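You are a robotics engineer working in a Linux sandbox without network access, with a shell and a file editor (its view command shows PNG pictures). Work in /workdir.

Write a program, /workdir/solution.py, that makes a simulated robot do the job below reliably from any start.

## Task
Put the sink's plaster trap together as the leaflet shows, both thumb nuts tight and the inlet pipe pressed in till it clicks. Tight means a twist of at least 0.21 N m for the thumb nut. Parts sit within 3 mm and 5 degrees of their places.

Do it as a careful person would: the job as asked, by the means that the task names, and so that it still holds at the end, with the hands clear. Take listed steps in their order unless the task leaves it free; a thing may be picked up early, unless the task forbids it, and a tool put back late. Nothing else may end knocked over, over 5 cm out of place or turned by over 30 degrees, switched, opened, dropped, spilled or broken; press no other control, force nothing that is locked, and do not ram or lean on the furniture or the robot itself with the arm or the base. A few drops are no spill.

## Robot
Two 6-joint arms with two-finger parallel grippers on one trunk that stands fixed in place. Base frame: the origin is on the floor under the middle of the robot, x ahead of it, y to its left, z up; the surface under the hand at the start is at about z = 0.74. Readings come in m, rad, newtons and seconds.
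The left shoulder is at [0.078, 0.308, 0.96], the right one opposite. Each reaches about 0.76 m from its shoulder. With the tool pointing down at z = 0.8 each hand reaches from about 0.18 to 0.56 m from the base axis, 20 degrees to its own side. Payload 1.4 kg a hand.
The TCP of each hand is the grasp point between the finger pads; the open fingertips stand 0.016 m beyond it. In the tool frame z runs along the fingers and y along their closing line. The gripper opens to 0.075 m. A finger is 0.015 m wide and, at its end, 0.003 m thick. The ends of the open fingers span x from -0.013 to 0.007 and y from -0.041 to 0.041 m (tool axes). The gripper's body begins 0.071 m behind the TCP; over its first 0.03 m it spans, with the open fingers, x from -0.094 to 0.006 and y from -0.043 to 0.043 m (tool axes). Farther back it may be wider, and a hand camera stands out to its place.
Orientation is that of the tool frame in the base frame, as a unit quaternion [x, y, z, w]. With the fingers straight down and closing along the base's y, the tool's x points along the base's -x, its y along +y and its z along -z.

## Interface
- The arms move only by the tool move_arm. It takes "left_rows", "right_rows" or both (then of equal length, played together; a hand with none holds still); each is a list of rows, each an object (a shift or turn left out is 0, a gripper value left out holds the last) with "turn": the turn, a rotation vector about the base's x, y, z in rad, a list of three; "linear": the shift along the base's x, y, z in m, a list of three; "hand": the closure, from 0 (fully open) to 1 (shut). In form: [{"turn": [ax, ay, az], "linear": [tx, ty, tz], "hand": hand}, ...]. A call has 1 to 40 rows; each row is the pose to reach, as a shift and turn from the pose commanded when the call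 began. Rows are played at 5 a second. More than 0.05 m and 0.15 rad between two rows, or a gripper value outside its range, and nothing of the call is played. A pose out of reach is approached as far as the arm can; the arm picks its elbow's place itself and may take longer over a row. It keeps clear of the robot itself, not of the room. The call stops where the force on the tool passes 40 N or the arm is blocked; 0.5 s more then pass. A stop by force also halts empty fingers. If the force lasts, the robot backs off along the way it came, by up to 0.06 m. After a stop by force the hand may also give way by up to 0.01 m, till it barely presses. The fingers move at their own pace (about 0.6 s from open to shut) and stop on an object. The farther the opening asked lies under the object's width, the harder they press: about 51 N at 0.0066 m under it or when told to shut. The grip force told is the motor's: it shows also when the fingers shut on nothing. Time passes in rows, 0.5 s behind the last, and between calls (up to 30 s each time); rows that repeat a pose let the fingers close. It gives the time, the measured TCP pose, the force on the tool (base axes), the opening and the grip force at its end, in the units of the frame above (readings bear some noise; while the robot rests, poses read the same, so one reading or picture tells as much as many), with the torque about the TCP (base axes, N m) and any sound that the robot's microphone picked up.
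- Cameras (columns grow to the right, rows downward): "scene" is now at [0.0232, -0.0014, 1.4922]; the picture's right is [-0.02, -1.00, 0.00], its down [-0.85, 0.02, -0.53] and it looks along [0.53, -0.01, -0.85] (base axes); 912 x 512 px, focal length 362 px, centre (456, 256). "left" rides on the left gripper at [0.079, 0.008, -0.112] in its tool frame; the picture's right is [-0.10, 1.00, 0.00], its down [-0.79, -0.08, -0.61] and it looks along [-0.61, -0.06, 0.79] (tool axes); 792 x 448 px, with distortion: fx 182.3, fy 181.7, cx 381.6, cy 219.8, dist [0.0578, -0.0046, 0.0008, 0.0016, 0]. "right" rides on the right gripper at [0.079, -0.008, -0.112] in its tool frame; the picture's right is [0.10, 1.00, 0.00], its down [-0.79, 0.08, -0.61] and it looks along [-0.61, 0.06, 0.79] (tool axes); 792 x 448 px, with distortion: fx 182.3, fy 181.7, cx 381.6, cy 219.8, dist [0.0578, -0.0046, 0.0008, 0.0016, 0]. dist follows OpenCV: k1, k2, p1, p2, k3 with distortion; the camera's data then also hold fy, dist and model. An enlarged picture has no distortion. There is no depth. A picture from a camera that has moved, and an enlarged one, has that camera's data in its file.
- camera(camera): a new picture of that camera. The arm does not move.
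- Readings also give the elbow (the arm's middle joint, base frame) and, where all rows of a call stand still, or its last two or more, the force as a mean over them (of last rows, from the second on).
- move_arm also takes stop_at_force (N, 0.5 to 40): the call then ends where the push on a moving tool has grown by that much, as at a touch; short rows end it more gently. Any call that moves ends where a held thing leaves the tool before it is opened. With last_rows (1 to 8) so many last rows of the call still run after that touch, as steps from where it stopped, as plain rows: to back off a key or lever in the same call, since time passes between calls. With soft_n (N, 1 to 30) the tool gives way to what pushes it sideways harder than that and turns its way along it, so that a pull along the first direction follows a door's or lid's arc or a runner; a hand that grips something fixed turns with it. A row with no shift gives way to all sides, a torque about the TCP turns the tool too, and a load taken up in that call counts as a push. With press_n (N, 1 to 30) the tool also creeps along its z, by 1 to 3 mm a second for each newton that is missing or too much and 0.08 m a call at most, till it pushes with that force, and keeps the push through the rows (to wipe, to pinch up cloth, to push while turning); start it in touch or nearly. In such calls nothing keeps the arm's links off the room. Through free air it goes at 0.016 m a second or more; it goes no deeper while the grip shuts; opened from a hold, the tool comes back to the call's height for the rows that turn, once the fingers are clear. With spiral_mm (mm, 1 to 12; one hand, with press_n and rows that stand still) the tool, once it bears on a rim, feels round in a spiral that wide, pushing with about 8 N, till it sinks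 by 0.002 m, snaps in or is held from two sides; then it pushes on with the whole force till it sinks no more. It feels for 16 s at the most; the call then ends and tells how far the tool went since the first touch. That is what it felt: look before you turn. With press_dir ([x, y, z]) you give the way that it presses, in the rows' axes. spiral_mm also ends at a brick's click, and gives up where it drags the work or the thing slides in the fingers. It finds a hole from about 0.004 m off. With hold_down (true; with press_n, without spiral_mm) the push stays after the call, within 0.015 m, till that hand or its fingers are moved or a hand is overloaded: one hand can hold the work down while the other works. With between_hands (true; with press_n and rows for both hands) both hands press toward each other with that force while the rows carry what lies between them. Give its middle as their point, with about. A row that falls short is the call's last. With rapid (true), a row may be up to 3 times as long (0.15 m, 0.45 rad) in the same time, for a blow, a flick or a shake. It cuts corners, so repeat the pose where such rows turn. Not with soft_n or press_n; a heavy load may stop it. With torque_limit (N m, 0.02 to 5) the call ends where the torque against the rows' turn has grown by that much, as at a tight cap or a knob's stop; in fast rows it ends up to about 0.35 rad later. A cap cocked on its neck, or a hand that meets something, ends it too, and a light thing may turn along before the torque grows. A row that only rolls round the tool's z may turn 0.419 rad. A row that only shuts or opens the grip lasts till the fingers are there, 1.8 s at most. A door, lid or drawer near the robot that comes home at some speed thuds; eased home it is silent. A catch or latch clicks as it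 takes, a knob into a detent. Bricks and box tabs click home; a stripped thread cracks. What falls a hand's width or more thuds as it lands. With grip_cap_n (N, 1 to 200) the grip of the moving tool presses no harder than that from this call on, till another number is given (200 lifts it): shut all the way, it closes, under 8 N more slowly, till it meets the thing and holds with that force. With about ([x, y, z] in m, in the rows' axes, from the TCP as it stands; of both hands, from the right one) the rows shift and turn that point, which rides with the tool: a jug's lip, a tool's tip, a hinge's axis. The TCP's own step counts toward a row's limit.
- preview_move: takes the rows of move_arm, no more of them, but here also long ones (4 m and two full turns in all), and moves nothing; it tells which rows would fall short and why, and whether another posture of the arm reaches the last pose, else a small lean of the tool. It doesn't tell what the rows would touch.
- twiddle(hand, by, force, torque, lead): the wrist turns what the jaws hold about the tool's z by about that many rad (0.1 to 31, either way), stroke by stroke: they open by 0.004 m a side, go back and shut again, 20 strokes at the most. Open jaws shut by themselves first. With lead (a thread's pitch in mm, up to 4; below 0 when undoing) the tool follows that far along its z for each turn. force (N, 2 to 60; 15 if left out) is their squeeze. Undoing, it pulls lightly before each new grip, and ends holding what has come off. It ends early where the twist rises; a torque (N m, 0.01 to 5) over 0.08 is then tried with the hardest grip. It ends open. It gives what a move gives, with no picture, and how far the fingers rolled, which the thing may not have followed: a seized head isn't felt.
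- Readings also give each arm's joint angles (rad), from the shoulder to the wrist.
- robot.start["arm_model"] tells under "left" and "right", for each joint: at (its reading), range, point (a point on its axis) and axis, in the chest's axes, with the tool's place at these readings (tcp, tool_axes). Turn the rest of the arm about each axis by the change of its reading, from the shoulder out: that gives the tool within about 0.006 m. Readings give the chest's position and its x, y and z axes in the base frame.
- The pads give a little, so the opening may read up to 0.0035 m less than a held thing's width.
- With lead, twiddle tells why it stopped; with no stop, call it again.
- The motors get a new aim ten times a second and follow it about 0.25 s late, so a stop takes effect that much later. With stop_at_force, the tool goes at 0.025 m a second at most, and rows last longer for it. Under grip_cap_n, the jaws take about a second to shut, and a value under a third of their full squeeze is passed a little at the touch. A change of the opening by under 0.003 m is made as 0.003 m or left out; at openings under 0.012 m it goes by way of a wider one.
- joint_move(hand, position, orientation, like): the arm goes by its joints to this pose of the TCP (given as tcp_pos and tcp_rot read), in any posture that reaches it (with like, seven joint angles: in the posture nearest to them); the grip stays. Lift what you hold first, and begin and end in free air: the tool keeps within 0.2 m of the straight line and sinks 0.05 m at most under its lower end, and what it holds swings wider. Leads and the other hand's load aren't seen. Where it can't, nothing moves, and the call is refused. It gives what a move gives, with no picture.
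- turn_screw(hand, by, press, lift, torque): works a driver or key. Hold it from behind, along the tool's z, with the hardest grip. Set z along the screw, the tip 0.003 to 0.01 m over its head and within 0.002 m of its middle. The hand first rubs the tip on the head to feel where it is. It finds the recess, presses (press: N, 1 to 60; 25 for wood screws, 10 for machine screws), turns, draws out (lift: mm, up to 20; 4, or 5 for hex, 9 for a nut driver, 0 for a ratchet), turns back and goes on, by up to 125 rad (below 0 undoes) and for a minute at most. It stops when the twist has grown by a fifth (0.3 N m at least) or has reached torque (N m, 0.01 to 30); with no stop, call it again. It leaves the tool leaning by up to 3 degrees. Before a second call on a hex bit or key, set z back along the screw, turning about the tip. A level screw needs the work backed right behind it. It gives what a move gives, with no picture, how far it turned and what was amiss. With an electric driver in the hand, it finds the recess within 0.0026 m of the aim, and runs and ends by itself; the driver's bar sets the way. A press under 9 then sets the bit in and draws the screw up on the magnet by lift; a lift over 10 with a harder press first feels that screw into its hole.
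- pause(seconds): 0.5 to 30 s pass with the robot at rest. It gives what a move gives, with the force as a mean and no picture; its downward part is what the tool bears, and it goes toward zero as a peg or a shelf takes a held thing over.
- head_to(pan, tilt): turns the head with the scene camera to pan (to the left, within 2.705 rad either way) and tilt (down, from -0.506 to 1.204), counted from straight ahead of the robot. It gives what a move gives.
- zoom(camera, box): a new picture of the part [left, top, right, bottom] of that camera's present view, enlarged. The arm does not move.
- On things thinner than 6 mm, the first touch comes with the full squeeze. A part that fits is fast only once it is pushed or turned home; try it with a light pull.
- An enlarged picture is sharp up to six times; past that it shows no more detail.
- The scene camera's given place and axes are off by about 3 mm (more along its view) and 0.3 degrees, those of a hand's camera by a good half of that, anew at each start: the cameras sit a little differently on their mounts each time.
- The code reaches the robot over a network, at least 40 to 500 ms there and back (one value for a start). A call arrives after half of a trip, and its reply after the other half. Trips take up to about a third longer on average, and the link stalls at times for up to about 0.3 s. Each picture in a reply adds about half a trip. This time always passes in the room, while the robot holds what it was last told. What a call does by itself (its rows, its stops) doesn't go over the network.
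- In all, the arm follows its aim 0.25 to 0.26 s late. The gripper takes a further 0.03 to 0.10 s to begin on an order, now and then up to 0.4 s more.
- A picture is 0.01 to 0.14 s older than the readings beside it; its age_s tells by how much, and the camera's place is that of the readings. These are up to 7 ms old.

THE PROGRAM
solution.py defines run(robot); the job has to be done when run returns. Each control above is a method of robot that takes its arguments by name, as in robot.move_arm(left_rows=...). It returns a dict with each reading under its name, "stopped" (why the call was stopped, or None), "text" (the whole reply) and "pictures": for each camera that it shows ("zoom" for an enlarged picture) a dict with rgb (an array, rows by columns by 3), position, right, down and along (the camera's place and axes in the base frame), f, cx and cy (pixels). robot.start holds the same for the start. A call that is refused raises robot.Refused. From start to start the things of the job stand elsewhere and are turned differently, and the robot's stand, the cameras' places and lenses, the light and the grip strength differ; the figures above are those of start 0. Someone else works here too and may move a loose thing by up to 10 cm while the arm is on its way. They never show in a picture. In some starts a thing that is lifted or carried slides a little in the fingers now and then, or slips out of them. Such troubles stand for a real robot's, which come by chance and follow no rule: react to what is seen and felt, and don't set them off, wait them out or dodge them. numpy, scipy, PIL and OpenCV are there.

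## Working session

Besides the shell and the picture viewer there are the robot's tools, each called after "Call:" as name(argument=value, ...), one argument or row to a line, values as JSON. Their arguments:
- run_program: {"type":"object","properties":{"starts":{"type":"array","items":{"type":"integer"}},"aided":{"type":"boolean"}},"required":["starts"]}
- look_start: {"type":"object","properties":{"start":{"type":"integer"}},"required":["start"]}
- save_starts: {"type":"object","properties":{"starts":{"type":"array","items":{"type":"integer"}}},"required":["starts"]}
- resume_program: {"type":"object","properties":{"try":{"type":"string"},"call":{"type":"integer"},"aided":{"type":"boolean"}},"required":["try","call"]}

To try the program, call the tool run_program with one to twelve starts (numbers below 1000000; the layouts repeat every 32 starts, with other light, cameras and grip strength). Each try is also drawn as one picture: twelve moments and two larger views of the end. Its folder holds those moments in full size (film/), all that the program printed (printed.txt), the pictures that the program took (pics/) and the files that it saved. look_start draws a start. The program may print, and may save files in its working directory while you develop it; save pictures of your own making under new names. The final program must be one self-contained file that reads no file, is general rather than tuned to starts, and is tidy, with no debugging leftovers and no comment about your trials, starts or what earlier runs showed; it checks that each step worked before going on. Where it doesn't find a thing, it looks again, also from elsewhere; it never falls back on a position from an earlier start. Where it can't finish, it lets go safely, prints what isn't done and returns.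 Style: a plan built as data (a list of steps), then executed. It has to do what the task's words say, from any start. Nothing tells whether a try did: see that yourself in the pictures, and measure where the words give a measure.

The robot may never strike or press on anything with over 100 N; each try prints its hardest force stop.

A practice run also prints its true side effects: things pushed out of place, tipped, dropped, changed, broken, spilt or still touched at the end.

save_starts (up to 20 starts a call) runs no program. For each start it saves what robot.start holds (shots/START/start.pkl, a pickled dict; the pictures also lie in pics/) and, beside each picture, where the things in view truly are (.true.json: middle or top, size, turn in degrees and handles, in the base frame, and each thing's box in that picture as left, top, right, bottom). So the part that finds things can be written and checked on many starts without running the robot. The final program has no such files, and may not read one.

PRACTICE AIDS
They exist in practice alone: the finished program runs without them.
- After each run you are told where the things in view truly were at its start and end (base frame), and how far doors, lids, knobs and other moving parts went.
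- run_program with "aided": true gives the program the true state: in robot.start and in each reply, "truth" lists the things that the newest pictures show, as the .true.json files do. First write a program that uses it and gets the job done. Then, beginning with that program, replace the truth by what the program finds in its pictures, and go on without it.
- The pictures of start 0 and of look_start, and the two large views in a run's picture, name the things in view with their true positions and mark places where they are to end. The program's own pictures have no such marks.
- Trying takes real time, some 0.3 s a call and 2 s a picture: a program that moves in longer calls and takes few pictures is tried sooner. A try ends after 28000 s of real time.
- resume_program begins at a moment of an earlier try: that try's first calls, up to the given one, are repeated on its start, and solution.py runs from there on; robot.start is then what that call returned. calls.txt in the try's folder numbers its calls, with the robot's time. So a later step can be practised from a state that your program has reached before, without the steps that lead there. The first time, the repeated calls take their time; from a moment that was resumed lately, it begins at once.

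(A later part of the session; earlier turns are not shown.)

View /tmp/m.png

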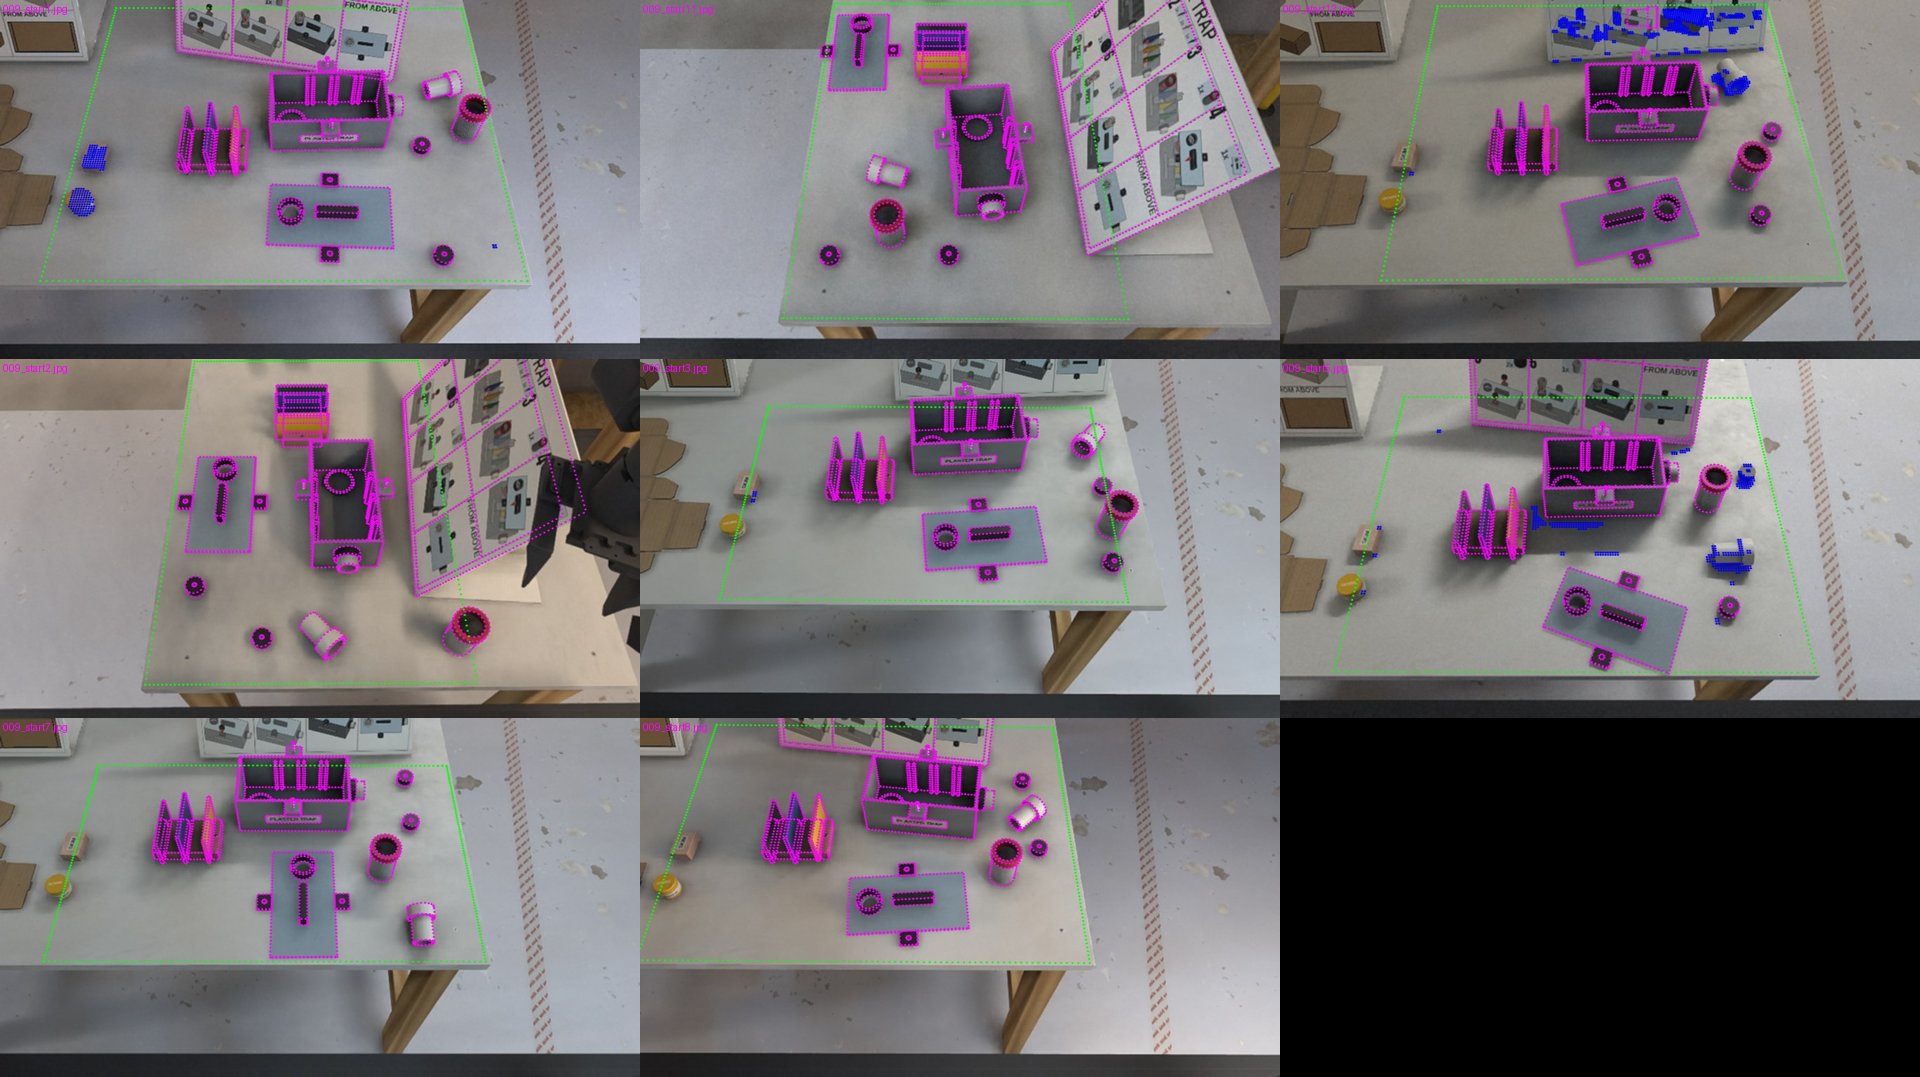

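```bash
cd /workdir && ls -la . src dev runs && wc -l src/*.py
```

```text
.:
total 40
drwxr-xr-x  8 agent agent 4096 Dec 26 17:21 .
drwxr-xr-x 22 root  root  4096 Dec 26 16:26 ..
drwxr-xr-x  3 agent agent 4096 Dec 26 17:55 dev
drwxr-xr-x  2 agent agent 4096 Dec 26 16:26 pics
drwxr-xr-x 24 agent agent 4096 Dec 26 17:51 runs
drwxr-xr-x 18 agent agent 4096 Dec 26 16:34 shots
-rw-r--r--  1 agent agent  773 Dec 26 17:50 solution.py
drwxr-xr-x  2 agent agent 4096 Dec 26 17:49 src
drwxr-xr-x  3 agent agent 4096 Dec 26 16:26 start0

dev:
total 124
drwxr-xr-x 3 agent agent  4096 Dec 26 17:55 .
drwxr-xr-x 8 agent agent  4096 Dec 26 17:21 ..
drwxr-xr-x 2 agent agent  4096 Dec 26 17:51 __pycache__
-rw-r--r-- 1 agent agent  2267 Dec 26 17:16 b2.py
-rw-r--r-- 1 agent agent  4150 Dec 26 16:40 base.py
-rw-r--r-- 1 agent agent   373 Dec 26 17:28 build.py
-rw-r--r-- 1 agent agent  2112 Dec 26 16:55 bundle.py
-rw-r--r-- 1 agent agent  2280 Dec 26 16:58 err.py
-rw-r--r-- 1 agent agent  1273 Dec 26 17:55 fake.py
-rw-r--r-- 1 agent agent  1688 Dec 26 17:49 hooks.py
-rw-r--r-- 1 agent agent  3035 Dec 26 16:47 mod0.py
-rw-r--r-- 1 agent agent   546 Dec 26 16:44 mont.py
-rw-r--r-- 1 agent agent  1532 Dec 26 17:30 rec.py
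-rw-r--r-- 1 agent agent  1425 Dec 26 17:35 tfind.py
-rw-r--r-- 1 agent agent 52675 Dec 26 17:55 trap.py
-rw-r--r-- 1 agent agent  1102 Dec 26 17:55 tstock.py
-rw-r--r-- 1 agent agent  6139 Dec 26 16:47 vis0.py

runs:
total 96
drwxr-xr-x 24 agent agent 4096 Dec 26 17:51 .
drwxr-xr-x  8 agent agent 4096 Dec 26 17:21 ..
drwxr-xr-x  4 agent agent 4096 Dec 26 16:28 001_start0
drwxr-xr-x  4 agent agent 4096 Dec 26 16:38 003_start0
drwxr-xr-x  4 agent agent 4096 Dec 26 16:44 004_start0
drwxr-xr-x  4 agent agent 4096 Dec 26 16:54 005_start12
drwxr-xr-x  4 agent agent 4096 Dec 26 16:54 005_start6
drwxr-xr-x  4 agent agent 4096 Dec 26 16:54 005_start9
drwxr-xr-x  4 agent agent 4096 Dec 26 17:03 006_start9
drwxr-xr-x  4 agent agent 4096 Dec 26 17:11 007_start12
drwxr-xr-x  4 agent agent 4096 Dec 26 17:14 008_start9
drwxr-xr-x  4 agent agent 4096 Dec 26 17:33 009_start1
drwxr-xr-x  4 agent agent 4096 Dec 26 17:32 009_start11
drwxr-xr-x  4 agent agent 4096 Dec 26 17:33 009_start13
drwxr-xr-x  4 agent agent 4096 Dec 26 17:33 009_start2
drwxr-xr-x  4 agent agent 4096 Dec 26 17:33 009_start3
drwxr-xr-x  4 agent agent 4096 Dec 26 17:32 009_start5
drwxr-xr-x  4 agent agent 4096 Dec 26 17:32 009_start7
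drwxr-xr-x  4 agent agent 4096 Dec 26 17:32 009_start8
drwxr-xr-x  4 agent agent 4096 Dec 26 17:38 010_start2
drwxr-xr-x  4 agent agent 4096 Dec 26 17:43 011_start2
drwxr-xr-x  5 agent agent 4096 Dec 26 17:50 012_start2
drwxr-xr-x  5 agent agent 4096 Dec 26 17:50 012_start9
drwxr-xr-x  5 agent agent 4096 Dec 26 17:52 013_start2

src:
total 68
drwxr-xr-x 2 agent agent  4096 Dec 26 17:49 .
drwxr-xr-x 8 agent agent  4096 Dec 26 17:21 ..
-rw-r--r-- 1 agent agent  4577 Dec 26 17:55 a_geometry.py
-rw-r--r-- 1 agent agent 11668 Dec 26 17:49 b_shapes.py
-rw-r--r-- 1 agent agent 11156 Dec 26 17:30 c_vision.py
-rw-r--r-- 1 agent agent  3640 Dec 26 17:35 d_belief.py
-rw-r--r-- 1 agent agent  7640 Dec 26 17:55 e_arm.py
-rw-r--r-- 1 agent agent 13984 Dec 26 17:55 f_world.py
  146 src/a_geometry.py
  271 src/b_shapes.py
  215 src/c_vision.py
   84 src/d_belief.py
  164 src/e_arm.py
  267 src/f_world.py
 1147 total
```

```bash
cd /workdir && cat src/a_geometry.py src/b_shapes.py
```

```text
"""Assemble the plaster trap: weirs, strainer basket, lid, thumb nuts and inlet pipe.

Parts are found and measured by fitting their edges to the pictures. Every carry is planned
against a height map of the table, and every fit is aimed by looking at the held part and
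its seat in the same pictures. Lengths are in metres unless a name or a docstring says mm.
"""
from dataclasses import dataclass, field
from functools import cache
from itertools import product

import cv2
import numpy as np
from scipy import ndimage
from scipy.spatial.transform import Rotation

MM = 0.001
DEG = np.pi / 180
TABLE = 0.74
X, Y, Z = np.eye(3)


class Trouble(Exception):
    """A step could not be carried out as planned."""


# ---------------------------------------------------------------- rigid motions

def pose(shift=(0, 0, 0), turn=(0, 0, 0)):
    """Homogeneous transform from a shift and a rotation vector."""
    T = np.eye(4)
    T[:3, :3] = cv2.Rodrigues(np.array(turn, float))[0]
    T[:3, 3] = shift
    return T


def spin(axis, angle):
    return pose(turn=axis * angle)


def from_axes(x, y, z, origin):
    T = np.eye(4)
    T[:3] = np.column_stack([x, y, z, origin])
    u, _, v = np.linalg.svd(T[:3, :3])
    T[:3, :3] = u @ v
    return T


def inv(T):
    return np.linalg.inv(T)


def twist(x):
    return pose(x[:3], x[3:])


def untwist(T):
    return np.r_[T[:3, 3], Rotation.from_matrix(T[:3, :3]).as_rotvec()]


def apply(T, points):
    """Transform points by one pose or by a stack of poses."""
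    points = np.asarray(points, float)
    shift = T[..., None, :3, 3] if points.ndim > 1 else T[..., :3, 3]
    return points @ np.swapaxes(T[..., :3, :3], -1, -2) + shift


def shifted(T, by):
    T = T.copy()
    T[..., :3, 3] += by
    return T


def gap(A, B):
    """Distance and angle between two poses."""
    x = untwist(inv(A) @ B)
    return np.linalg.norm(x[:3]), np.linalg.norm(x[3:])


def between(A, B, share):
    turn = Rotation.from_matrix(B[:3, :3] @ A[:3, :3].T).as_rotvec()
    T = pose(turn=turn * share) @ A
    T[:3, 3] = A[:3, 3] + share * (B[:3, 3] - A[:3, 3])
    return T


def yaw_of(T):
    return np.arctan2(T[1, 0], T[0, 0])


def tilt_of(T):
    return np.arccos(np.clip(T[..., 2, 2], -1, 1))


def on_table(x, y, yaw=0.0):
    return pose((x, y, TABLE), Z * yaw)


# ---------------------------------------------------------------- arm kinematics

BASE = np.array([0.06, -0.3, 0.96])
SHOULDER, UPPER_ARM, WRIST_LINK = 0.02, 0.264, 0.074
FOREARM, FOREARM_BEND = np.hypot(0.06, 0.245), np.arctan2(0.06, 0.245)
TCP_OFFSET = np.array([0.044, 0.0, 0.1663])
JOINT_MIN = np.array([-2.583, -1.536, 0.035, -1.536, 0.035, -2.059])
JOINT_MAX = np.array([3.019, 2.059, 3.054, 1.536, 3.107, 2.059])
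MIRROR = np.diag([1.0, -1.0, 1.0, 1.0])
SIDES = ("left", "right")


def links(side, q):
    """Poses of the shoulder, elbow, wrist and tool for six joint angles."""
    shoulder = pose(BASE, Z * q[0]) @ pose(X * SHOULDER, Y * q[1])
    elbow = shoulder @ pose(Z * UPPER_ARM, Y * q[2])
    wrist = elbow @ pose((-0.06, 0, 0.245), Y * q[3])
    tool = wrist @ pose(Z * WRIST_LINK, X * (q[4] - np.pi / 2)) @ spin(Z, q[5]) @ pose(TCP_OFFSET)
    frames = np.array([shoulder, elbow, wrist, tool])
    return MIRROR @ frames @ MIRROR if side == "left" else frames


def forward(side, q):
    return links(side, q)[3]


def inverse(side, T):
    """Joint angles for a tool pose (or a stack of them) and the length of reach to spare."""
    if side == "left":
        T = MIRROR @ T @ MIRROR
    R = T[..., :3, :3]
    centre = T[..., :3, 3] - R @ TCP_OFFSET - BASE
    heading = np.arctan2(centre[..., 1], centre[..., 0])
    c, s = np.cos(heading), np.sin(heading)
    across = c[..., None] * R[..., 1, :] - s[..., None] * R[..., 0, :]
    pitch = np.arctan2(c * R[..., 0, 2] + s * R[..., 1, 2], R[..., 2, 2])
    pitch = np.where(pitch < -1, pitch + 2 * np.pi, pitch)
    out = np.hypot(centre[..., 0], centre[..., 1]) - SHOULDER - WRIST_LINK * np.sin(pitch)
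    up = centre[..., 2] - WRIST_LINK * np.cos(pitch)
    reach = np.hypot(out, up)
    bend = np.arccos(np.clip(
        (reach ** 2 - UPPER_ARM ** 2 - FOREARM ** 2) / (2 * UPPER_ARM * FOREARM), -1, 1))
    shoulder = np.arctan2(out, up) - np.arctan2(
        FOREARM * np.sin(bend), UPPER_ARM + FOREARM * np.cos(bend))
    elbow = bend + FOREARM_BEND
    q = np.stack([heading, shoulder, elbow, pitch - shoulder - elbow,
                  np.arccos(np.clip(across[..., 2], -1, 1)),
                  np.arctan2(across[..., 0], across[..., 1])], -1)
    return q, UPPER_ARM + FOREARM - reach
# ---------------------------------------------------------------- shapes

ROUND = 24


class Shape:
    """Solids, which hide and obstruct things, and edges, which show in pictures. Built in mm."""

    def __init__(self, step=4, middle=(0, 0, 0), symmetry=1):
        self.step, self.middle = step * MM, np.array(middle) * MM
        self.symmetry = symmetry
        self.boxes, self.tubes, self.lines, self.circles = [], [], [], []
        self.marks = {}
        self.clouds = {}

    def turn_between(self, A, B):
        """The angle between two poses, leaving out turns that make no difference to the shape."""
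        if self.symmetry == ROUND:
            return tilt_of(inv(A) @ B)
        return min(gap(A @ spin(Z, 2 * np.pi * k / self.symmetry), B)[1] for k in range(self.symmetry))

    def line(self, a, b):
        self.lines.append((np.array(a) * MM, np.array(b) * MM))

    def outline(self, *corners):
        for a, b in zip(corners, corners[1:] + corners[:1]):
            self.line(a, b)

    def wire(self, x, y, z):
        for i, j in product((0, 1), repeat=2):
            self.line((x[0], y[i], z[j]), (x[1], y[i], z[j]))
            self.line((x[i], y[0], z[j]), (x[i], y[1], z[j]))
            self.line((x[i], y[j], z[0]), (x[i], y[j], z[1]))

    def box(self, x, y, z, edges=True):
        self.boxes.append(np.sort([x, y, z], 1).T * MM)
        if edges:
            self.wire(x, y, z)

    def circle(self, centre, axis, radius):
        self.circles.append((np.array(centre) * MM, axis, radius * MM))

    def tube(self, foot, axis, length, radius, bore=0.0, rims=(0, 1), mouths=()):
        """A cylinder; rims and mouths name the ends whose outer and inner circles show."""
        self.tubes.append((np.array(foot) * MM, axis, length * MM, radius * MM, bore * MM))
        for ends, r in ((rims, radius), (mouths, bore)):
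            for end in ends:
                self.circle(foot + np.eye(3)[axis] * length * end, axis, r)

    def mark(self, colour, points):
        """Points at which a picture should show the given colour class."""
        self.marks[colour] = np.array(list(points), float) * MM

    def edges(self, eye, step):
        """Points along the edges and outlines that can be seen from eye, with their directions."""
        lines = list(self.lines)
        for foot, axis, length, radius, _ in self.tubes:
            along = np.eye(3)[axis]
            out = (eye - foot) * (1 - along)
            ratio = min(radius / np.linalg.norm(out), 0.999)
            out /= np.linalg.norm(out)
            for side in (-1, 1):
                p = foot + radius * (out * ratio + side * np.cross(along, out) * np.sqrt(1 - ratio ** 2))
                lines.append((p, p + along * length))
        a, b = np.array(lines).transpose(1, 0, 2)
        length = np.linalg.norm(b - a, axis=1)
        count = np.rint(length / step).astype(int)
        which = np.repeat(np.arange(len(a)), count)
        share = (np.arange(len(which)) - (np.cumsum(count) - count)[which] + 0.5) / count[which]
        points = [a[which] + share[:, None] * (b - a)[which]]
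        directions = [((b - a) / length[:, None])[which]]
        for centre, axis, radius in self.circles:
            angle = np.linspace(0, 2 * np.pi, max(8, int(2 * np.pi * radius / step)), endpoint=False)
            radial = np.roll(np.stack([0 * angle, np.cos(angle), np.sin(angle)], 1), axis, 1)
            points.append(centre + radius * radial)
            directions.append(np.cross(np.eye(3)[axis], radial))
        points, directions = np.vstack(points), np.vstack(directions)
        shown = ~self.hides(points, eye)
        return points[shown], directions[shown]

    def hides(self, points, eye):
        """Which of the points the solids hide from eye."""
        ray = eye - points
        far = np.linalg.norm(ray, axis=1)
        ray /= far[:, None]
        ray[np.abs(ray) < 1e-9] = 1e-9
        hidden = np.zeros(len(points), bool)
        if self.boxes:
            a, b = (np.array(self.boxes).transpose(1, 0, 2)[:, :, None] - points) / ray
            inside = (np.minimum(np.maximum(a, b).min(2), far) - np.maximum(np.minimum(a, b).max(2), 0))
            hidden |= (inside > 0.3 * MM).any(0)
        for foot, axis, length, radius, bore in self.tubes:
            p, flat = points - foot, 1 - np.eye(3)[axis]
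            a, b = -p[:, axis] / ray[:, axis], (length - p[:, axis]) / ray[:, axis]
            A, B, C = ray ** 2 @ flat, (ray * p) @ flat, p ** 2 @ flat
            root = np.sqrt(np.maximum(B * B - A * (C - (radius - 0.1 * MM) ** 2), 0))
            enter = np.maximum(np.maximum(np.minimum(a, b), (-B - root) / A), 0)
            leave = np.minimum(np.minimum(np.maximum(a, b), (-B + root) / A), far)
            widest = np.maximum(A * enter ** 2 + 2 * B * enter, A * leave ** 2 + 2 * B * leave) + C
            hidden |= (leave - enter > 0.3 * MM) & (widest > (bore + 0.1 * MM) ** 2)
        return hidden

    def cloud(self, step):
        """Points all over the surface of the solids."""
        if step not in self.clouds:
            def spread(a, b):
                return np.linspace(a, b, int(np.ceil(abs(b - a) / step)) + 1)
            points = []
            for low, high in self.boxes:
                grid = np.array(list(product(*map(spread, low, high))))
                points.append(grid[((grid == low) | (grid == high)).any(1)])
            for foot, axis, length, radius, bore in self.tubes:
                for r in spread(bore, radius):
                    angle = np.linspace(0, 2 * np.pi, max(8, int(2 * np.pi * r / step)), endpoint=False)
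                    for h in spread(0, length):
                        ring = np.stack([h + 0 * angle, r * np.cos(angle), r * np.sin(angle)], 1)
                        points.append(foot + np.roll(ring, axis, 1))
            self.clouds[step] = np.vstack(points)
        return self.clouds[step]


def ring_of(radius, z, count=8, x=0):
    return [(x + radius * np.cos(a), radius * np.sin(a), z)
            for a in np.arange(count) * 2 * np.pi / count]


SLOTS = {"blue": -28, "yellow": 13, "green": 54}
WEIR_HEIGHTS = {"blue": 76, "yellow": 66, "green": 56}
RACK_SLOTS = (-40, 0, 40)
FLOOR, RIM, STUD_TOP, STUD_Y, INLET_X, RACK_FLOOR = 4, 84, 104, 64, -62, 6
LID_THICKNESS, COLLAR_TOP, NUT_HEIGHT = 4, 20, 16


def tank_shape():
    """Origin under the middle of the body, x towards the outlet."""
    s = Shape(5, (0, 0, 60))
    s.wire((-96.7, 96.7), (-51.7, 51.7), (0.3, 83.6))
    s.wire((-93.1, 93.1), (-48.1, 48.1), (FLOOR, 83.6))
    s.box((-96.7, 96.7), (-51.7, 51.7), (0.3, FLOOR), edges=False)
    for side in (-1, 1):
        s.box((side * 93.1, side * 96.7), (-51.7, 51.7), (0.3, 83.6), edges=False)
        s.box((-96.7, 96.7), (side * 48.1, side * 51.7), (0.3, 83.6), edges=False)
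        s.box((-13.6, 13.6), (side * 51.7, side * 75.5), (72.5, 83.5))
        s.tube((0, side * STUD_Y, 83.5), 2, STUD_TOP - 83.5, 2.3, rims=(1,))
        for slot, face in product(SLOTS.values(), (-1, 1)):
            s.box((slot + 3 * face, slot + 7.1 * face), (side * 42.2, side * 48.1), (FLOOR, 76.3))
    s.tube((INLET_X, 0, FLOOR), 2, 9.4, 25.1, 21.5, rims=(1,), mouths=(1,))
    s.tube((96.7, 0, 52), 0, 12.2, 19.8)
    s.tube((108.9, 0, 52), 0, 15, 16, 12.6, mouths=(1,))
    s.outline((-48, -51.7, 25), (48, -51.7, 25), (48, -51.7, 45), (-48, -51.7, 45))
    s.mark("dark", product((-75, -45, -10, 30, 75), (-28, 0, 28), (RIM,)))
    return s


def weir_shape(colour):
    """Origin under the middle, x across the plate."""
    height = WEIR_HEIGHTS[colour]
    s = Shape(3, (0, 0, height / 2), 2)
    s.box((-2.5, 2.5), (-47, 47), (0, height))
    s.mark(colour, product((0,), (-40, -20, 0, 20, 40), (height - 1, height - 10, height - 25)))
    return s


def rack_shape():
    s = Shape(4, (0, 0, 10), 2)
    for x in ((-56, -43.1), (-36.9, -3.1), (3.1, 36.9), (43.1, 56)):
        s.box(x, (-35.5, 35.5), (0, 21))
    return s


def basket_shape():
    s = Shape(2.5, (0, 0, 38), ROUND)
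    s.tube((0, 0, 0), 2, 63, 21, rims=(0,))
    s.tube((0, 0, 63), 2, 13, 24, 18, mouths=(1,))
    s.mark("red", ring_of(21, 75, 12))
    return s


def lid_shape():
    """Origin under the middle, with the axes of the tank that it closes."""
    s = Shape(4, (0, 0, 8))
    s.box((-97, 97), (-52, 52), (0, LID_THICKNESS))
    for side in (-1, 1):
        s.box((-14, 14), (side * 52, side * 76), (0, LID_THICKNESS))
        s.circle((0, side * STUD_Y, LID_THICKNESS), 2, 3.8)
    s.box((-23, 43), (-6.2, 6.2), (LID_THICKNESS, 25.7))
    s.tube((INLET_X, 0, LID_THICKNESS), 2, COLLAR_TOP - LID_THICKNESS, 20.4, 16.5, mouths=(0, 1))
    s.mark("dark", [(x, 0, 16) for x in (-15, 0, 15, 35)] + ring_of(18.5, 14, 4, INLET_X)
           + list(product((-8, 8), (-66, 66), (LID_THICKNESS,))))
    s.mark("pale", product((-80, -35, 35, 80), (-40, 40), (LID_THICKNESS,)))
    return s


def nut_shape():
    s = Shape(1.5, (0, 0, NUT_HEIGHT / 2), ROUND)
    s.tube((0, 0, 0), 2, NUT_HEIGHT, 14, 3, mouths=(0, 1))
    s.mark("dark", ring_of(9, 8) + [(0, 0, 8)])
    return s


def pipe_shape():
    """Origin in the middle of the narrow end, z towards the wide end."""
    s = Shape(2.5, (0, 0, 29), ROUND)
    s.tube((0, 0, 0), 2, 40, 16, 13.4, mouths=(0,))
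    s.tube((0, 0, 40), 2, 18, 21, 17.5, mouths=(1,))
    s.mark("pale", ring_of(8, 22, 4) + ring_of(8, 34, 4))
    return s


LEAFLET_LEAN = 28.5 * DEG


def leaflet_shape():
    """Origin in the middle of the lower edge, x along it, z up the leaning board."""
    s = Shape(12, (0, 0, 150))
    s.box((-210, 210), (0, 45), (0, 298), edges=False)
    s.outline((-210, 0, 0), (210, 0, 0), (210, 0, 298), (-210, 0, 298))
    for x in (-201, -101, 0, 101, 201):
        s.line((x, 0, 8), (x, 0, 270))
    for z in (8, 140, 270):
        s.line((-201, 0, z), (201, 0, z))
    s.mark("pale", product((-190, -110, -90, -10, 10, 90, 110, 190), (0,), (16, 148)))
    return s


FINGER_STATIONS = ((16, -10, 5, 3), (6, -14, 7, 4), (-8, -26, 7, 8), (-25, -44, 7, 15),
                   (-42, -64, 7, 22), (-60, -92, 7, 28))


@cache
def hand_shape(opening, with_camera):
    """The gripper at an opening in mm, as blocks in the tool frame."""
    s, half = Shape(), opening / 2
    for side in (-1, 1):
        for (z1, *_), (z0, back, front, thick) in zip(FINGER_STATIONS, FINGER_STATIONS[1:]):
            s.box((back, front), (side * (half - 0.5), side * (half + thick)), (z0, z1 + 1), False)
    s.box((-94, 10), (-half - 30, half + 30), (-75, -58), False)
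    s.box((-94, 10), (-45, 45), (-101, -75), False)
    s.box((-78, -10), (-34, 34), (-275, -101), False)
    if with_camera:
        s.box((-10, 75), (-14, 14), (-136, -116), False)
        s.box((68, 112), (-24, 24), (-146, -104), False)
    return s


def link_shape(x, z):
    s = Shape()
    s.box(x, (-36, 36), z, False)
    return s


LINK_SHAPES = (link_shape((-36, 36), (0, 300)), link_shape((-90, 30), (-30, 260)),
               link_shape((-36, 36), (-30, 100)))


@cache
def finger_points(opening):
    """Points on the fingers at an opening in mm, close enough to feel out narrow gaps."""
    stations = np.array(FINGER_STATIONS, float)[::-1]
    points = []
    for z in (16, 10, 3, -5, -14, -24, -35, -47):
        back, front, thick = (np.interp(z, stations[:, 0], column) for column in stations.T[1:])
        for x in np.linspace(back, front, int((front - back) / 8) + 2):
            points += [(x, side * (opening / 2 + out), z) for side in (-1, 1) for out in (0, thick)]
    return np.array(points) * MM


@cache
def palm_points(opening):
    points = hand_shape(opening, True).cloud(22 * MM)
    return points[points[:, 2] < -55 * MM]
```

```bash
cd /workdir && cat src/c_vision.py src/d_belief.py
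```

```text
# ---------------------------------------------------------------- pictures

DIRECTIONS = 8
COLOURS = ("dark", "pale", "red", "green", "blue", "yellow")


def ramp(value, low, high):
    return np.clip((value - low) / (high - low), 0, 1)


def edge_strength(slope, brightness):
    """How surely a slope of brightness per pixel is an edge, from 0 to 1."""
    contrast = (slope / (0.012 * brightness + 1.2)) ** 2
    return contrast / (contrast + 2) * (contrast > 0.5)


def widen(image, radius, rows=True):
    size = 2 * int(round(radius)) + 1
    kernel = cv2.getStructuringElement(cv2.MORPH_ELLIPSE, (size, size)) if rows else np.ones((1, size))
    return cv2.blur(cv2.dilate(image, kernel), kernel.shape[::-1])


class View:
    """One picture without distortion, with the pose that its camera reported."""

    def __init__(self, camera, picture):
        self.camera = camera
        self.reported = from_axes(*(picture[key] for key in ("right", "down", "along", "position")))
        self.focal = picture["f"]
        self.centre = np.array([picture["cx"], picture["cy"]]) - 0.5
        self.rgb = cv2.GaussianBlur(np.asarray(picture["rgb"], np.float32), (0, 0), 0.8)
        self.size = np.array(self.rgb.shape[1::-1])

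    def pixels(self, C, points):
        """Where points show that are given in a frame with the pose C before the camera."""
        p = apply(C, points)
        return p[..., :2] / np.maximum(p[..., 2:], 0.01) * self.focal + self.centre

    def shows(self, pixels, margin=4):
        return ((pixels > margin) & (pixels < self.size - 1 - margin)).all(-1)

    def outline(self, shape, C, step):
        """Visible edge points of a shape, their pixels and the edges' normals in the picture."""
        points, directions = shape.edges(inv(C)[:3, 3], step)
        pixels = self.pixels(C, points)
        along = self.pixels(C, points + directions * 1e-4) - pixels
        normals = along[:, ::-1] * (-1, 1) / (np.linalg.norm(along, axis=1)[:, None] + 1e-12)
        return points, pixels, normals

    def edges_across(self, pixels, normals, reach):
        """Offsets and strengths of the edges on a line across each of the pixels."""
        steps = np.arange(-reach - 2, reach + 3)
        line = pixels[:, None] + normals[:, None] * steps[:, None]
        profile = 0
        for aside in (-2, 0, 2):
            spots = (line + normals[:, None, ::-1] * (-aside, aside)).astype(np.float32)
            profile += cv2.remap(self.rgb, spots, None, cv2.INTER_LINEAR,
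                                 borderMode=cv2.BORDER_REPLICATE) / 3
        change = profile[:, 2:] - profile[:, :-2]
        slope = np.sqrt(np.einsum("ijk,ijk->ij", change, change) / 12)
        before, here, after = slope[:, :-2], slope[:, 1:-1], slope[:, 2:]
        peak = (here >= before) & (here > after)
        offsets = steps[2:-2] + peak * 0.5 * (before - after) / np.minimum(before - 2 * here + after, -1e-6)
        return offsets, (peak * edge_strength(here, profile[:, 2:-2, 1])).astype(np.float32)

    def balanced(self):
        """The picture relative to the colour of the table, which is its commonest light one."""
        sample = self.rgb[::8, ::8].reshape(-1, 3)
        order = np.argsort(sample.min(1))
        return self.rgb / np.median(sample[order[len(order) * 6 // 10:len(order) * 9 // 10]], 0)

    def colours(self):
        """How well each pixel belongs to each of the colour classes."""
        r, g, b = self.balanced().transpose(2, 0, 1)
        light = (r + g + b) / 3 + 0.05
        return np.array([1 - ramp(light, 0.45, 0.7), ramp(light, 0.55, 0.8),
                         ramp((r - np.maximum(g, b)) / light, 0.25, 0.6),
                         ramp((g - np.maximum(r, b)) / light, 0.1, 0.3),
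                         ramp((b - np.maximum(r, g)) / light, 0.2, 0.5),
                         ramp((np.minimum(r, g) - b) / light, 0.35, 0.7)], np.float32)

    def slopes(self):
        """Edge strength and the direction of the edge's normal at each pixel."""
        dx, dy = (cv2.Sobel(self.rgb, cv2.CV_32F, *order, scale=1 / 8) for order in ((1, 0), (0, 1)))
        xx, yy, xy = (np.einsum("ijk,ijk->ij", a, b) / 3 for a, b in ((dx, dx), (dy, dy), (dx, dy)))
        return edge_strength(np.sqrt(xx + yy), self.rgb[..., 1]), np.arctan2(2 * xy, xx - yy) / 2


# ---------------------------------------------------------------- fitting a shape to a picture

@dataclass
class Fit:
    """A pose before the camera, what the edges tell about it, and how well they bear it out."""
    C: np.ndarray
    information: np.ndarray
    pull: np.ndarray
    support: float
    shown: float


def edge_model(view, shape, C, hidden):
    """The edge points in view, and how their pixels move across the edges with a twist of C."""
    points, pixels, normals = view.outline(shape, C, shape.step)
    p = apply(C, points)
    keep = view.shows(pixels) & (p[:, 2] > 0.03) & ~hidden(p)
    points, pixels, normals, p = points[keep], pixels[keep], normals[keep], p[keep]
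    scale = view.focal / p[:, 2:]
    across = scale * np.c_[normals, -(normals * p[:, :2]).sum(1) / p[:, 2]] @ C[:3, :3]
    blur = np.hypot(0.7, 0.15 * MM * scale)
    return pixels, normals, np.c_[across, np.cross(points, across)], blur, keep.mean()


def best_twist(view, pixels, normals, jacobian, blur, root):
    """Annealed random search for the twist, of covariance root @ root.T, that meets most edges."""
    rng = np.random.default_rng(0)
    some = rng.permutation(len(pixels))[:220]
    moves = (jacobian[some] @ root).astype(np.float32)
    spread = np.linalg.norm(moves, axis=1).mean()
    reach = int(min(170, 3 * spread + 5))
    strengths = view.edges_across(pixels[some], normals[some], reach)[1]
    starts = np.arange(len(some)) * (2 * reach + 1)
    guesses = np.vstack([np.zeros(6), rng.normal(size=(int(min(4000, 300 * spread)), 6))])
    finest = max(blur.mean(), 1)
    width = max(spread / 5, finest)
    while True:
        spots = np.clip(guesses.astype(np.float32) @ moves.T + (reach + 0.5), 0, 2 * reach).astype(np.int32)
        met = widen(strengths, width, rows=False).ravel()[spots + starts].mean(1)
        best = guesses[np.argsort(0.006 * (guesses ** 2).sum(1) - met)[:50]]
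        if width <= finest:
            return root @ best[0]
        width = max(width / 1.5, finest)
        scatter = np.linalg.cholesky(inv(moves.T @ moves / len(some) / width ** 2 + np.eye(6)))
        guesses = np.vstack([best, np.repeat(best, 30, 0) + rng.normal(size=(1500, 6)) @ scatter.T * 0.7])


def fit_edges(view, shape, expected, covariance, hidden):
    """Fit a shape that is expected at a pose before the camera; None where too little shows."""
    root = np.linalg.cholesky(covariance + 1e-12 * np.eye(6))
    prior, C = inv(root @ root.T), expected
    for share in (1.0, 0.25, 0, 0):
        pixels, normals, jacobian, blur, shown = edge_model(view, shape, C, hidden)
        if len(pixels) < 20:
            return None
        if share:
            C = C @ twist(best_twist(view, pixels, normals, jacobian, blur, root * share))
            continue
        offsets, strengths = view.edges_across(pixels, normals, int(6 * blur.mean() + 6))
        x, away, rows = np.zeros(6), untwist(inv(expected) @ C), np.arange(len(pixels))
        for slack in (2.0, 1.5, 1.2, 1.0, 1.0):
            weights = strengths * np.exp(-0.5 * ((offsets - (jacobian @ x)[:, None]) / (slack * blur)) ** 2)
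            nearest = weights.argmax(1)
            weight, offset = weights[rows, nearest], offsets[rows, nearest]
            trust = weight / (0.6 * blur[:, 0]) ** 2 * min(1, 20 / (weight.sum() + 1e-9))
            information = (jacobian.T * trust) @ jacobian
            x = np.linalg.solve(information + 0.1 * prior, (jacobian.T * trust) @ offset - 0.1 * prior @ away)
        C = C @ twist(x)
    chance = (strengths.mean(1) * 2.5 * blur[:, 0]).mean()
    pull = (jacobian.T * trust) @ (offset - jacobian @ x)
    return Fit(C, information, pull, weight.mean() - 0.5 * chance, shown)


# ---------------------------------------------------------------- searching the table

class Search:
    """Looks for shapes on the table by sliding their colours and edges over one picture."""

    PAD = 160

    def __init__(self, view, camera_pose, region, cell=3 * MM):
        self.view, self.C, self.region, self.cell = view, inv(camera_pose), region, cell
        middle = np.append(np.mean(region, 0), TABLE)
        radius = max(1, 0.7 * cell * view.focal / apply(self.C, middle)[2])
        strength, normal = view.slopes()
        layers = [widen(strength * np.cos(normal - k * np.pi / DIRECTIONS) ** 8, radius)
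                  for k in range(DIRECTIONS)]
        layers = list(layers - 0.7 * np.mean(layers, 0)) + [widen(c, radius / 2) for c in view.colours()]
        self.layers = np.pad(np.array(layers, np.float32), ((0, 0), (self.PAD,) * 2, (self.PAD,) * 2))

    def index(self, pixels, layer=0):
        column, row = np.rint(pixels).astype(np.int32).T
        return (layer * self.layers.shape[1] + row) * self.layers.shape[2] + column

    def score(self, cells, template):
        return self.layers.take(cells[:, None] + template, mode="clip").mean(1)

    def candidates(self, shape, rests, count, tile=0.09):
        """The likeliest poses, best first; rests are the poses it can have at the table's origin."""
        grid = np.arange(-tile / 2, tile / 2, self.cell)
        shifts = np.array(list(product(grid, grid, [0])))
        corners = [np.arange(low + tile / 2, high + tile / 2, tile) for low, high in zip(*self.region)]
        found = []
        for x, y in product(*corners):
            middle = apply(rests[0], shape.middle) * Z + (x, y, TABLE)
            pixels = self.view.pixels(self.C, middle + shifts)
            shown = np.flatnonzero(self.view.shows(pixels))
            cells, anchor = self.index(pixels[shown] + self.PAD), self.view.pixels(self.C, middle)
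            for T in shifted(rests, (x, y, TABLE)) if len(shown) else ():
                tint = np.min([self.score(cells, self.index(
                    self.view.pixels(self.C @ T, points) - anchor, DIRECTIONS + COLOURS.index(colour)))
                    for colour, points in shape.marks.items()], 0)
                likely = np.flatnonzero(tint > 0.55)
                if len(likely):
                    _, pixels, normals = self.view.outline(shape, self.C @ T, 2.5 * shape.step)
                    layer = np.rint(np.arctan2(*normals.T[::-1]) / np.pi * DIRECTIONS).astype(int) % DIRECTIONS
                    score = self.score(cells[likely], self.index(pixels - anchor, layer)) * tint[likely]
                    for best in np.argsort(-score)[:1]:
                        found.append((score[best], shifted(T, shifts[shown[likely[best]]])))
        found.sort(key=lambda item: -item[0])
        chosen = []
        for score, T in found:
            if len(chosen) < count and all(
                    np.linalg.norm(apply(T, shape.middle) - apply(U, shape.middle)) > 0.02
                    or (shape.turn_between(T, U) > 40 * DEG) for _, U in chosen):
                chosen.append((score, T))
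        return chosen
# ---------------------------------------------------------------- what is known

def spread(shift, turn):
    """Standard deviations of a twist, from mm and degrees."""
    return np.r_[np.ones(3) * shift * MM, np.ones(3) * turn * DEG]


class Belief:
    """One Gaussian over blocks of six errors each: of cameras, of joints and of the parts' poses."""

    def __init__(self):
        self.slices, self.mean, self.covariance = {}, np.zeros(0), np.zeros((0, 0))

    def __getitem__(self, name):
        return self.mean[self.slices[name]]

    def forget(self, name, deviations, keep=0.0):
        """Let a block fall back, wholly or in part, to zero with the given deviations."""
        if name not in self.slices:
            self.slices[name] = slice(len(self.mean), len(self.mean) + 6)
            self.mean, self.covariance = np.pad(self.mean, (0, 6)), np.pad(self.covariance, (0, 6))
        block = self.slices[name]
        self.mean[block] *= keep
        self.covariance[block] *= keep
        self.covariance[:, block] *= keep
        self.doubt(name, deviations * np.sqrt(1 - keep ** 2))

    def doubt(self, name, deviations):
        block = self.slices[name]
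        self.covariance[block, block] += np.diag(np.square(deviations))

    def jacobian(self, predict, names):
        """How the pose that predict() returns is twisted by the errors of the named blocks."""
        back, H = inv(predict()), np.zeros((6, len(self.mean)))
        for name, k in product(names, range(6)):
            i = self.slices[name].start + k
            self.mean[i] += 1e-6
            D = (back @ predict()) / 1e-6
            self.mean[i] -= 1e-6
            H[:, i] = D[0, 3], D[1, 3], D[2, 3], D[2, 1], D[0, 2], D[1, 0]
        return H

    def uncertainty(self, predict, names):
        H = self.jacobian(predict, names)
        return H @ self.covariance @ H.T

    def learn(self, predict, names, fit):
        """Iterated Kalman update with a fit of the pose that predict() returns."""
        before = self.mean.copy()
        for _ in range(3):
            H = self.jacobian(predict, names)
            gain = self.covariance @ H.T @ inv(fit.information @ H @ self.covariance @ H.T + np.eye(6))
            miss = H @ (self.mean - before) - untwist(inv(fit.C) @ predict())
            self.mean = before + gain @ (fit.information @ miss + fit.pull)
        self.covariance -= gain @ fit.information @ H @ self.covariance
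        self.covariance = (self.covariance + self.covariance.T) / 2


class Part:
    """A thing with a pose on the table (parent None), in a hand or on another part."""

    def __init__(self, belief, name, shape, rests):
        self.belief, self.name, self.shape, self.rests = belief, name, shape, rests
        self.parent = self.local = self.pivot = None

    def put(self, T, deviations, parent=None, pivot=None):
        """Start anew from a pose; its errors are along the parent's axes and about the pivot."""
        self.parent = parent
        self.local = T if parent is None else inv(parent.pose()) @ T
        self.pivot = apply(self.local, self.shape.middle) if pivot is None else pivot
        self.belief.forget(self.name, deviations)

    def relative(self):
        error = self.belief[self.name]
        return pose(self.pivot + error[:3], error[3:]) @ shifted(self.local, -self.pivot)

    def pose(self):
        return self.relative() if self.parent is None else self.parent.pose() @ self.relative()

    def middle(self):
        return apply(self.pose(), self.shape.middle)

    def blocks(self):
        return [self.name] + ([] if self.parent is None else self.parent.blocks())
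```

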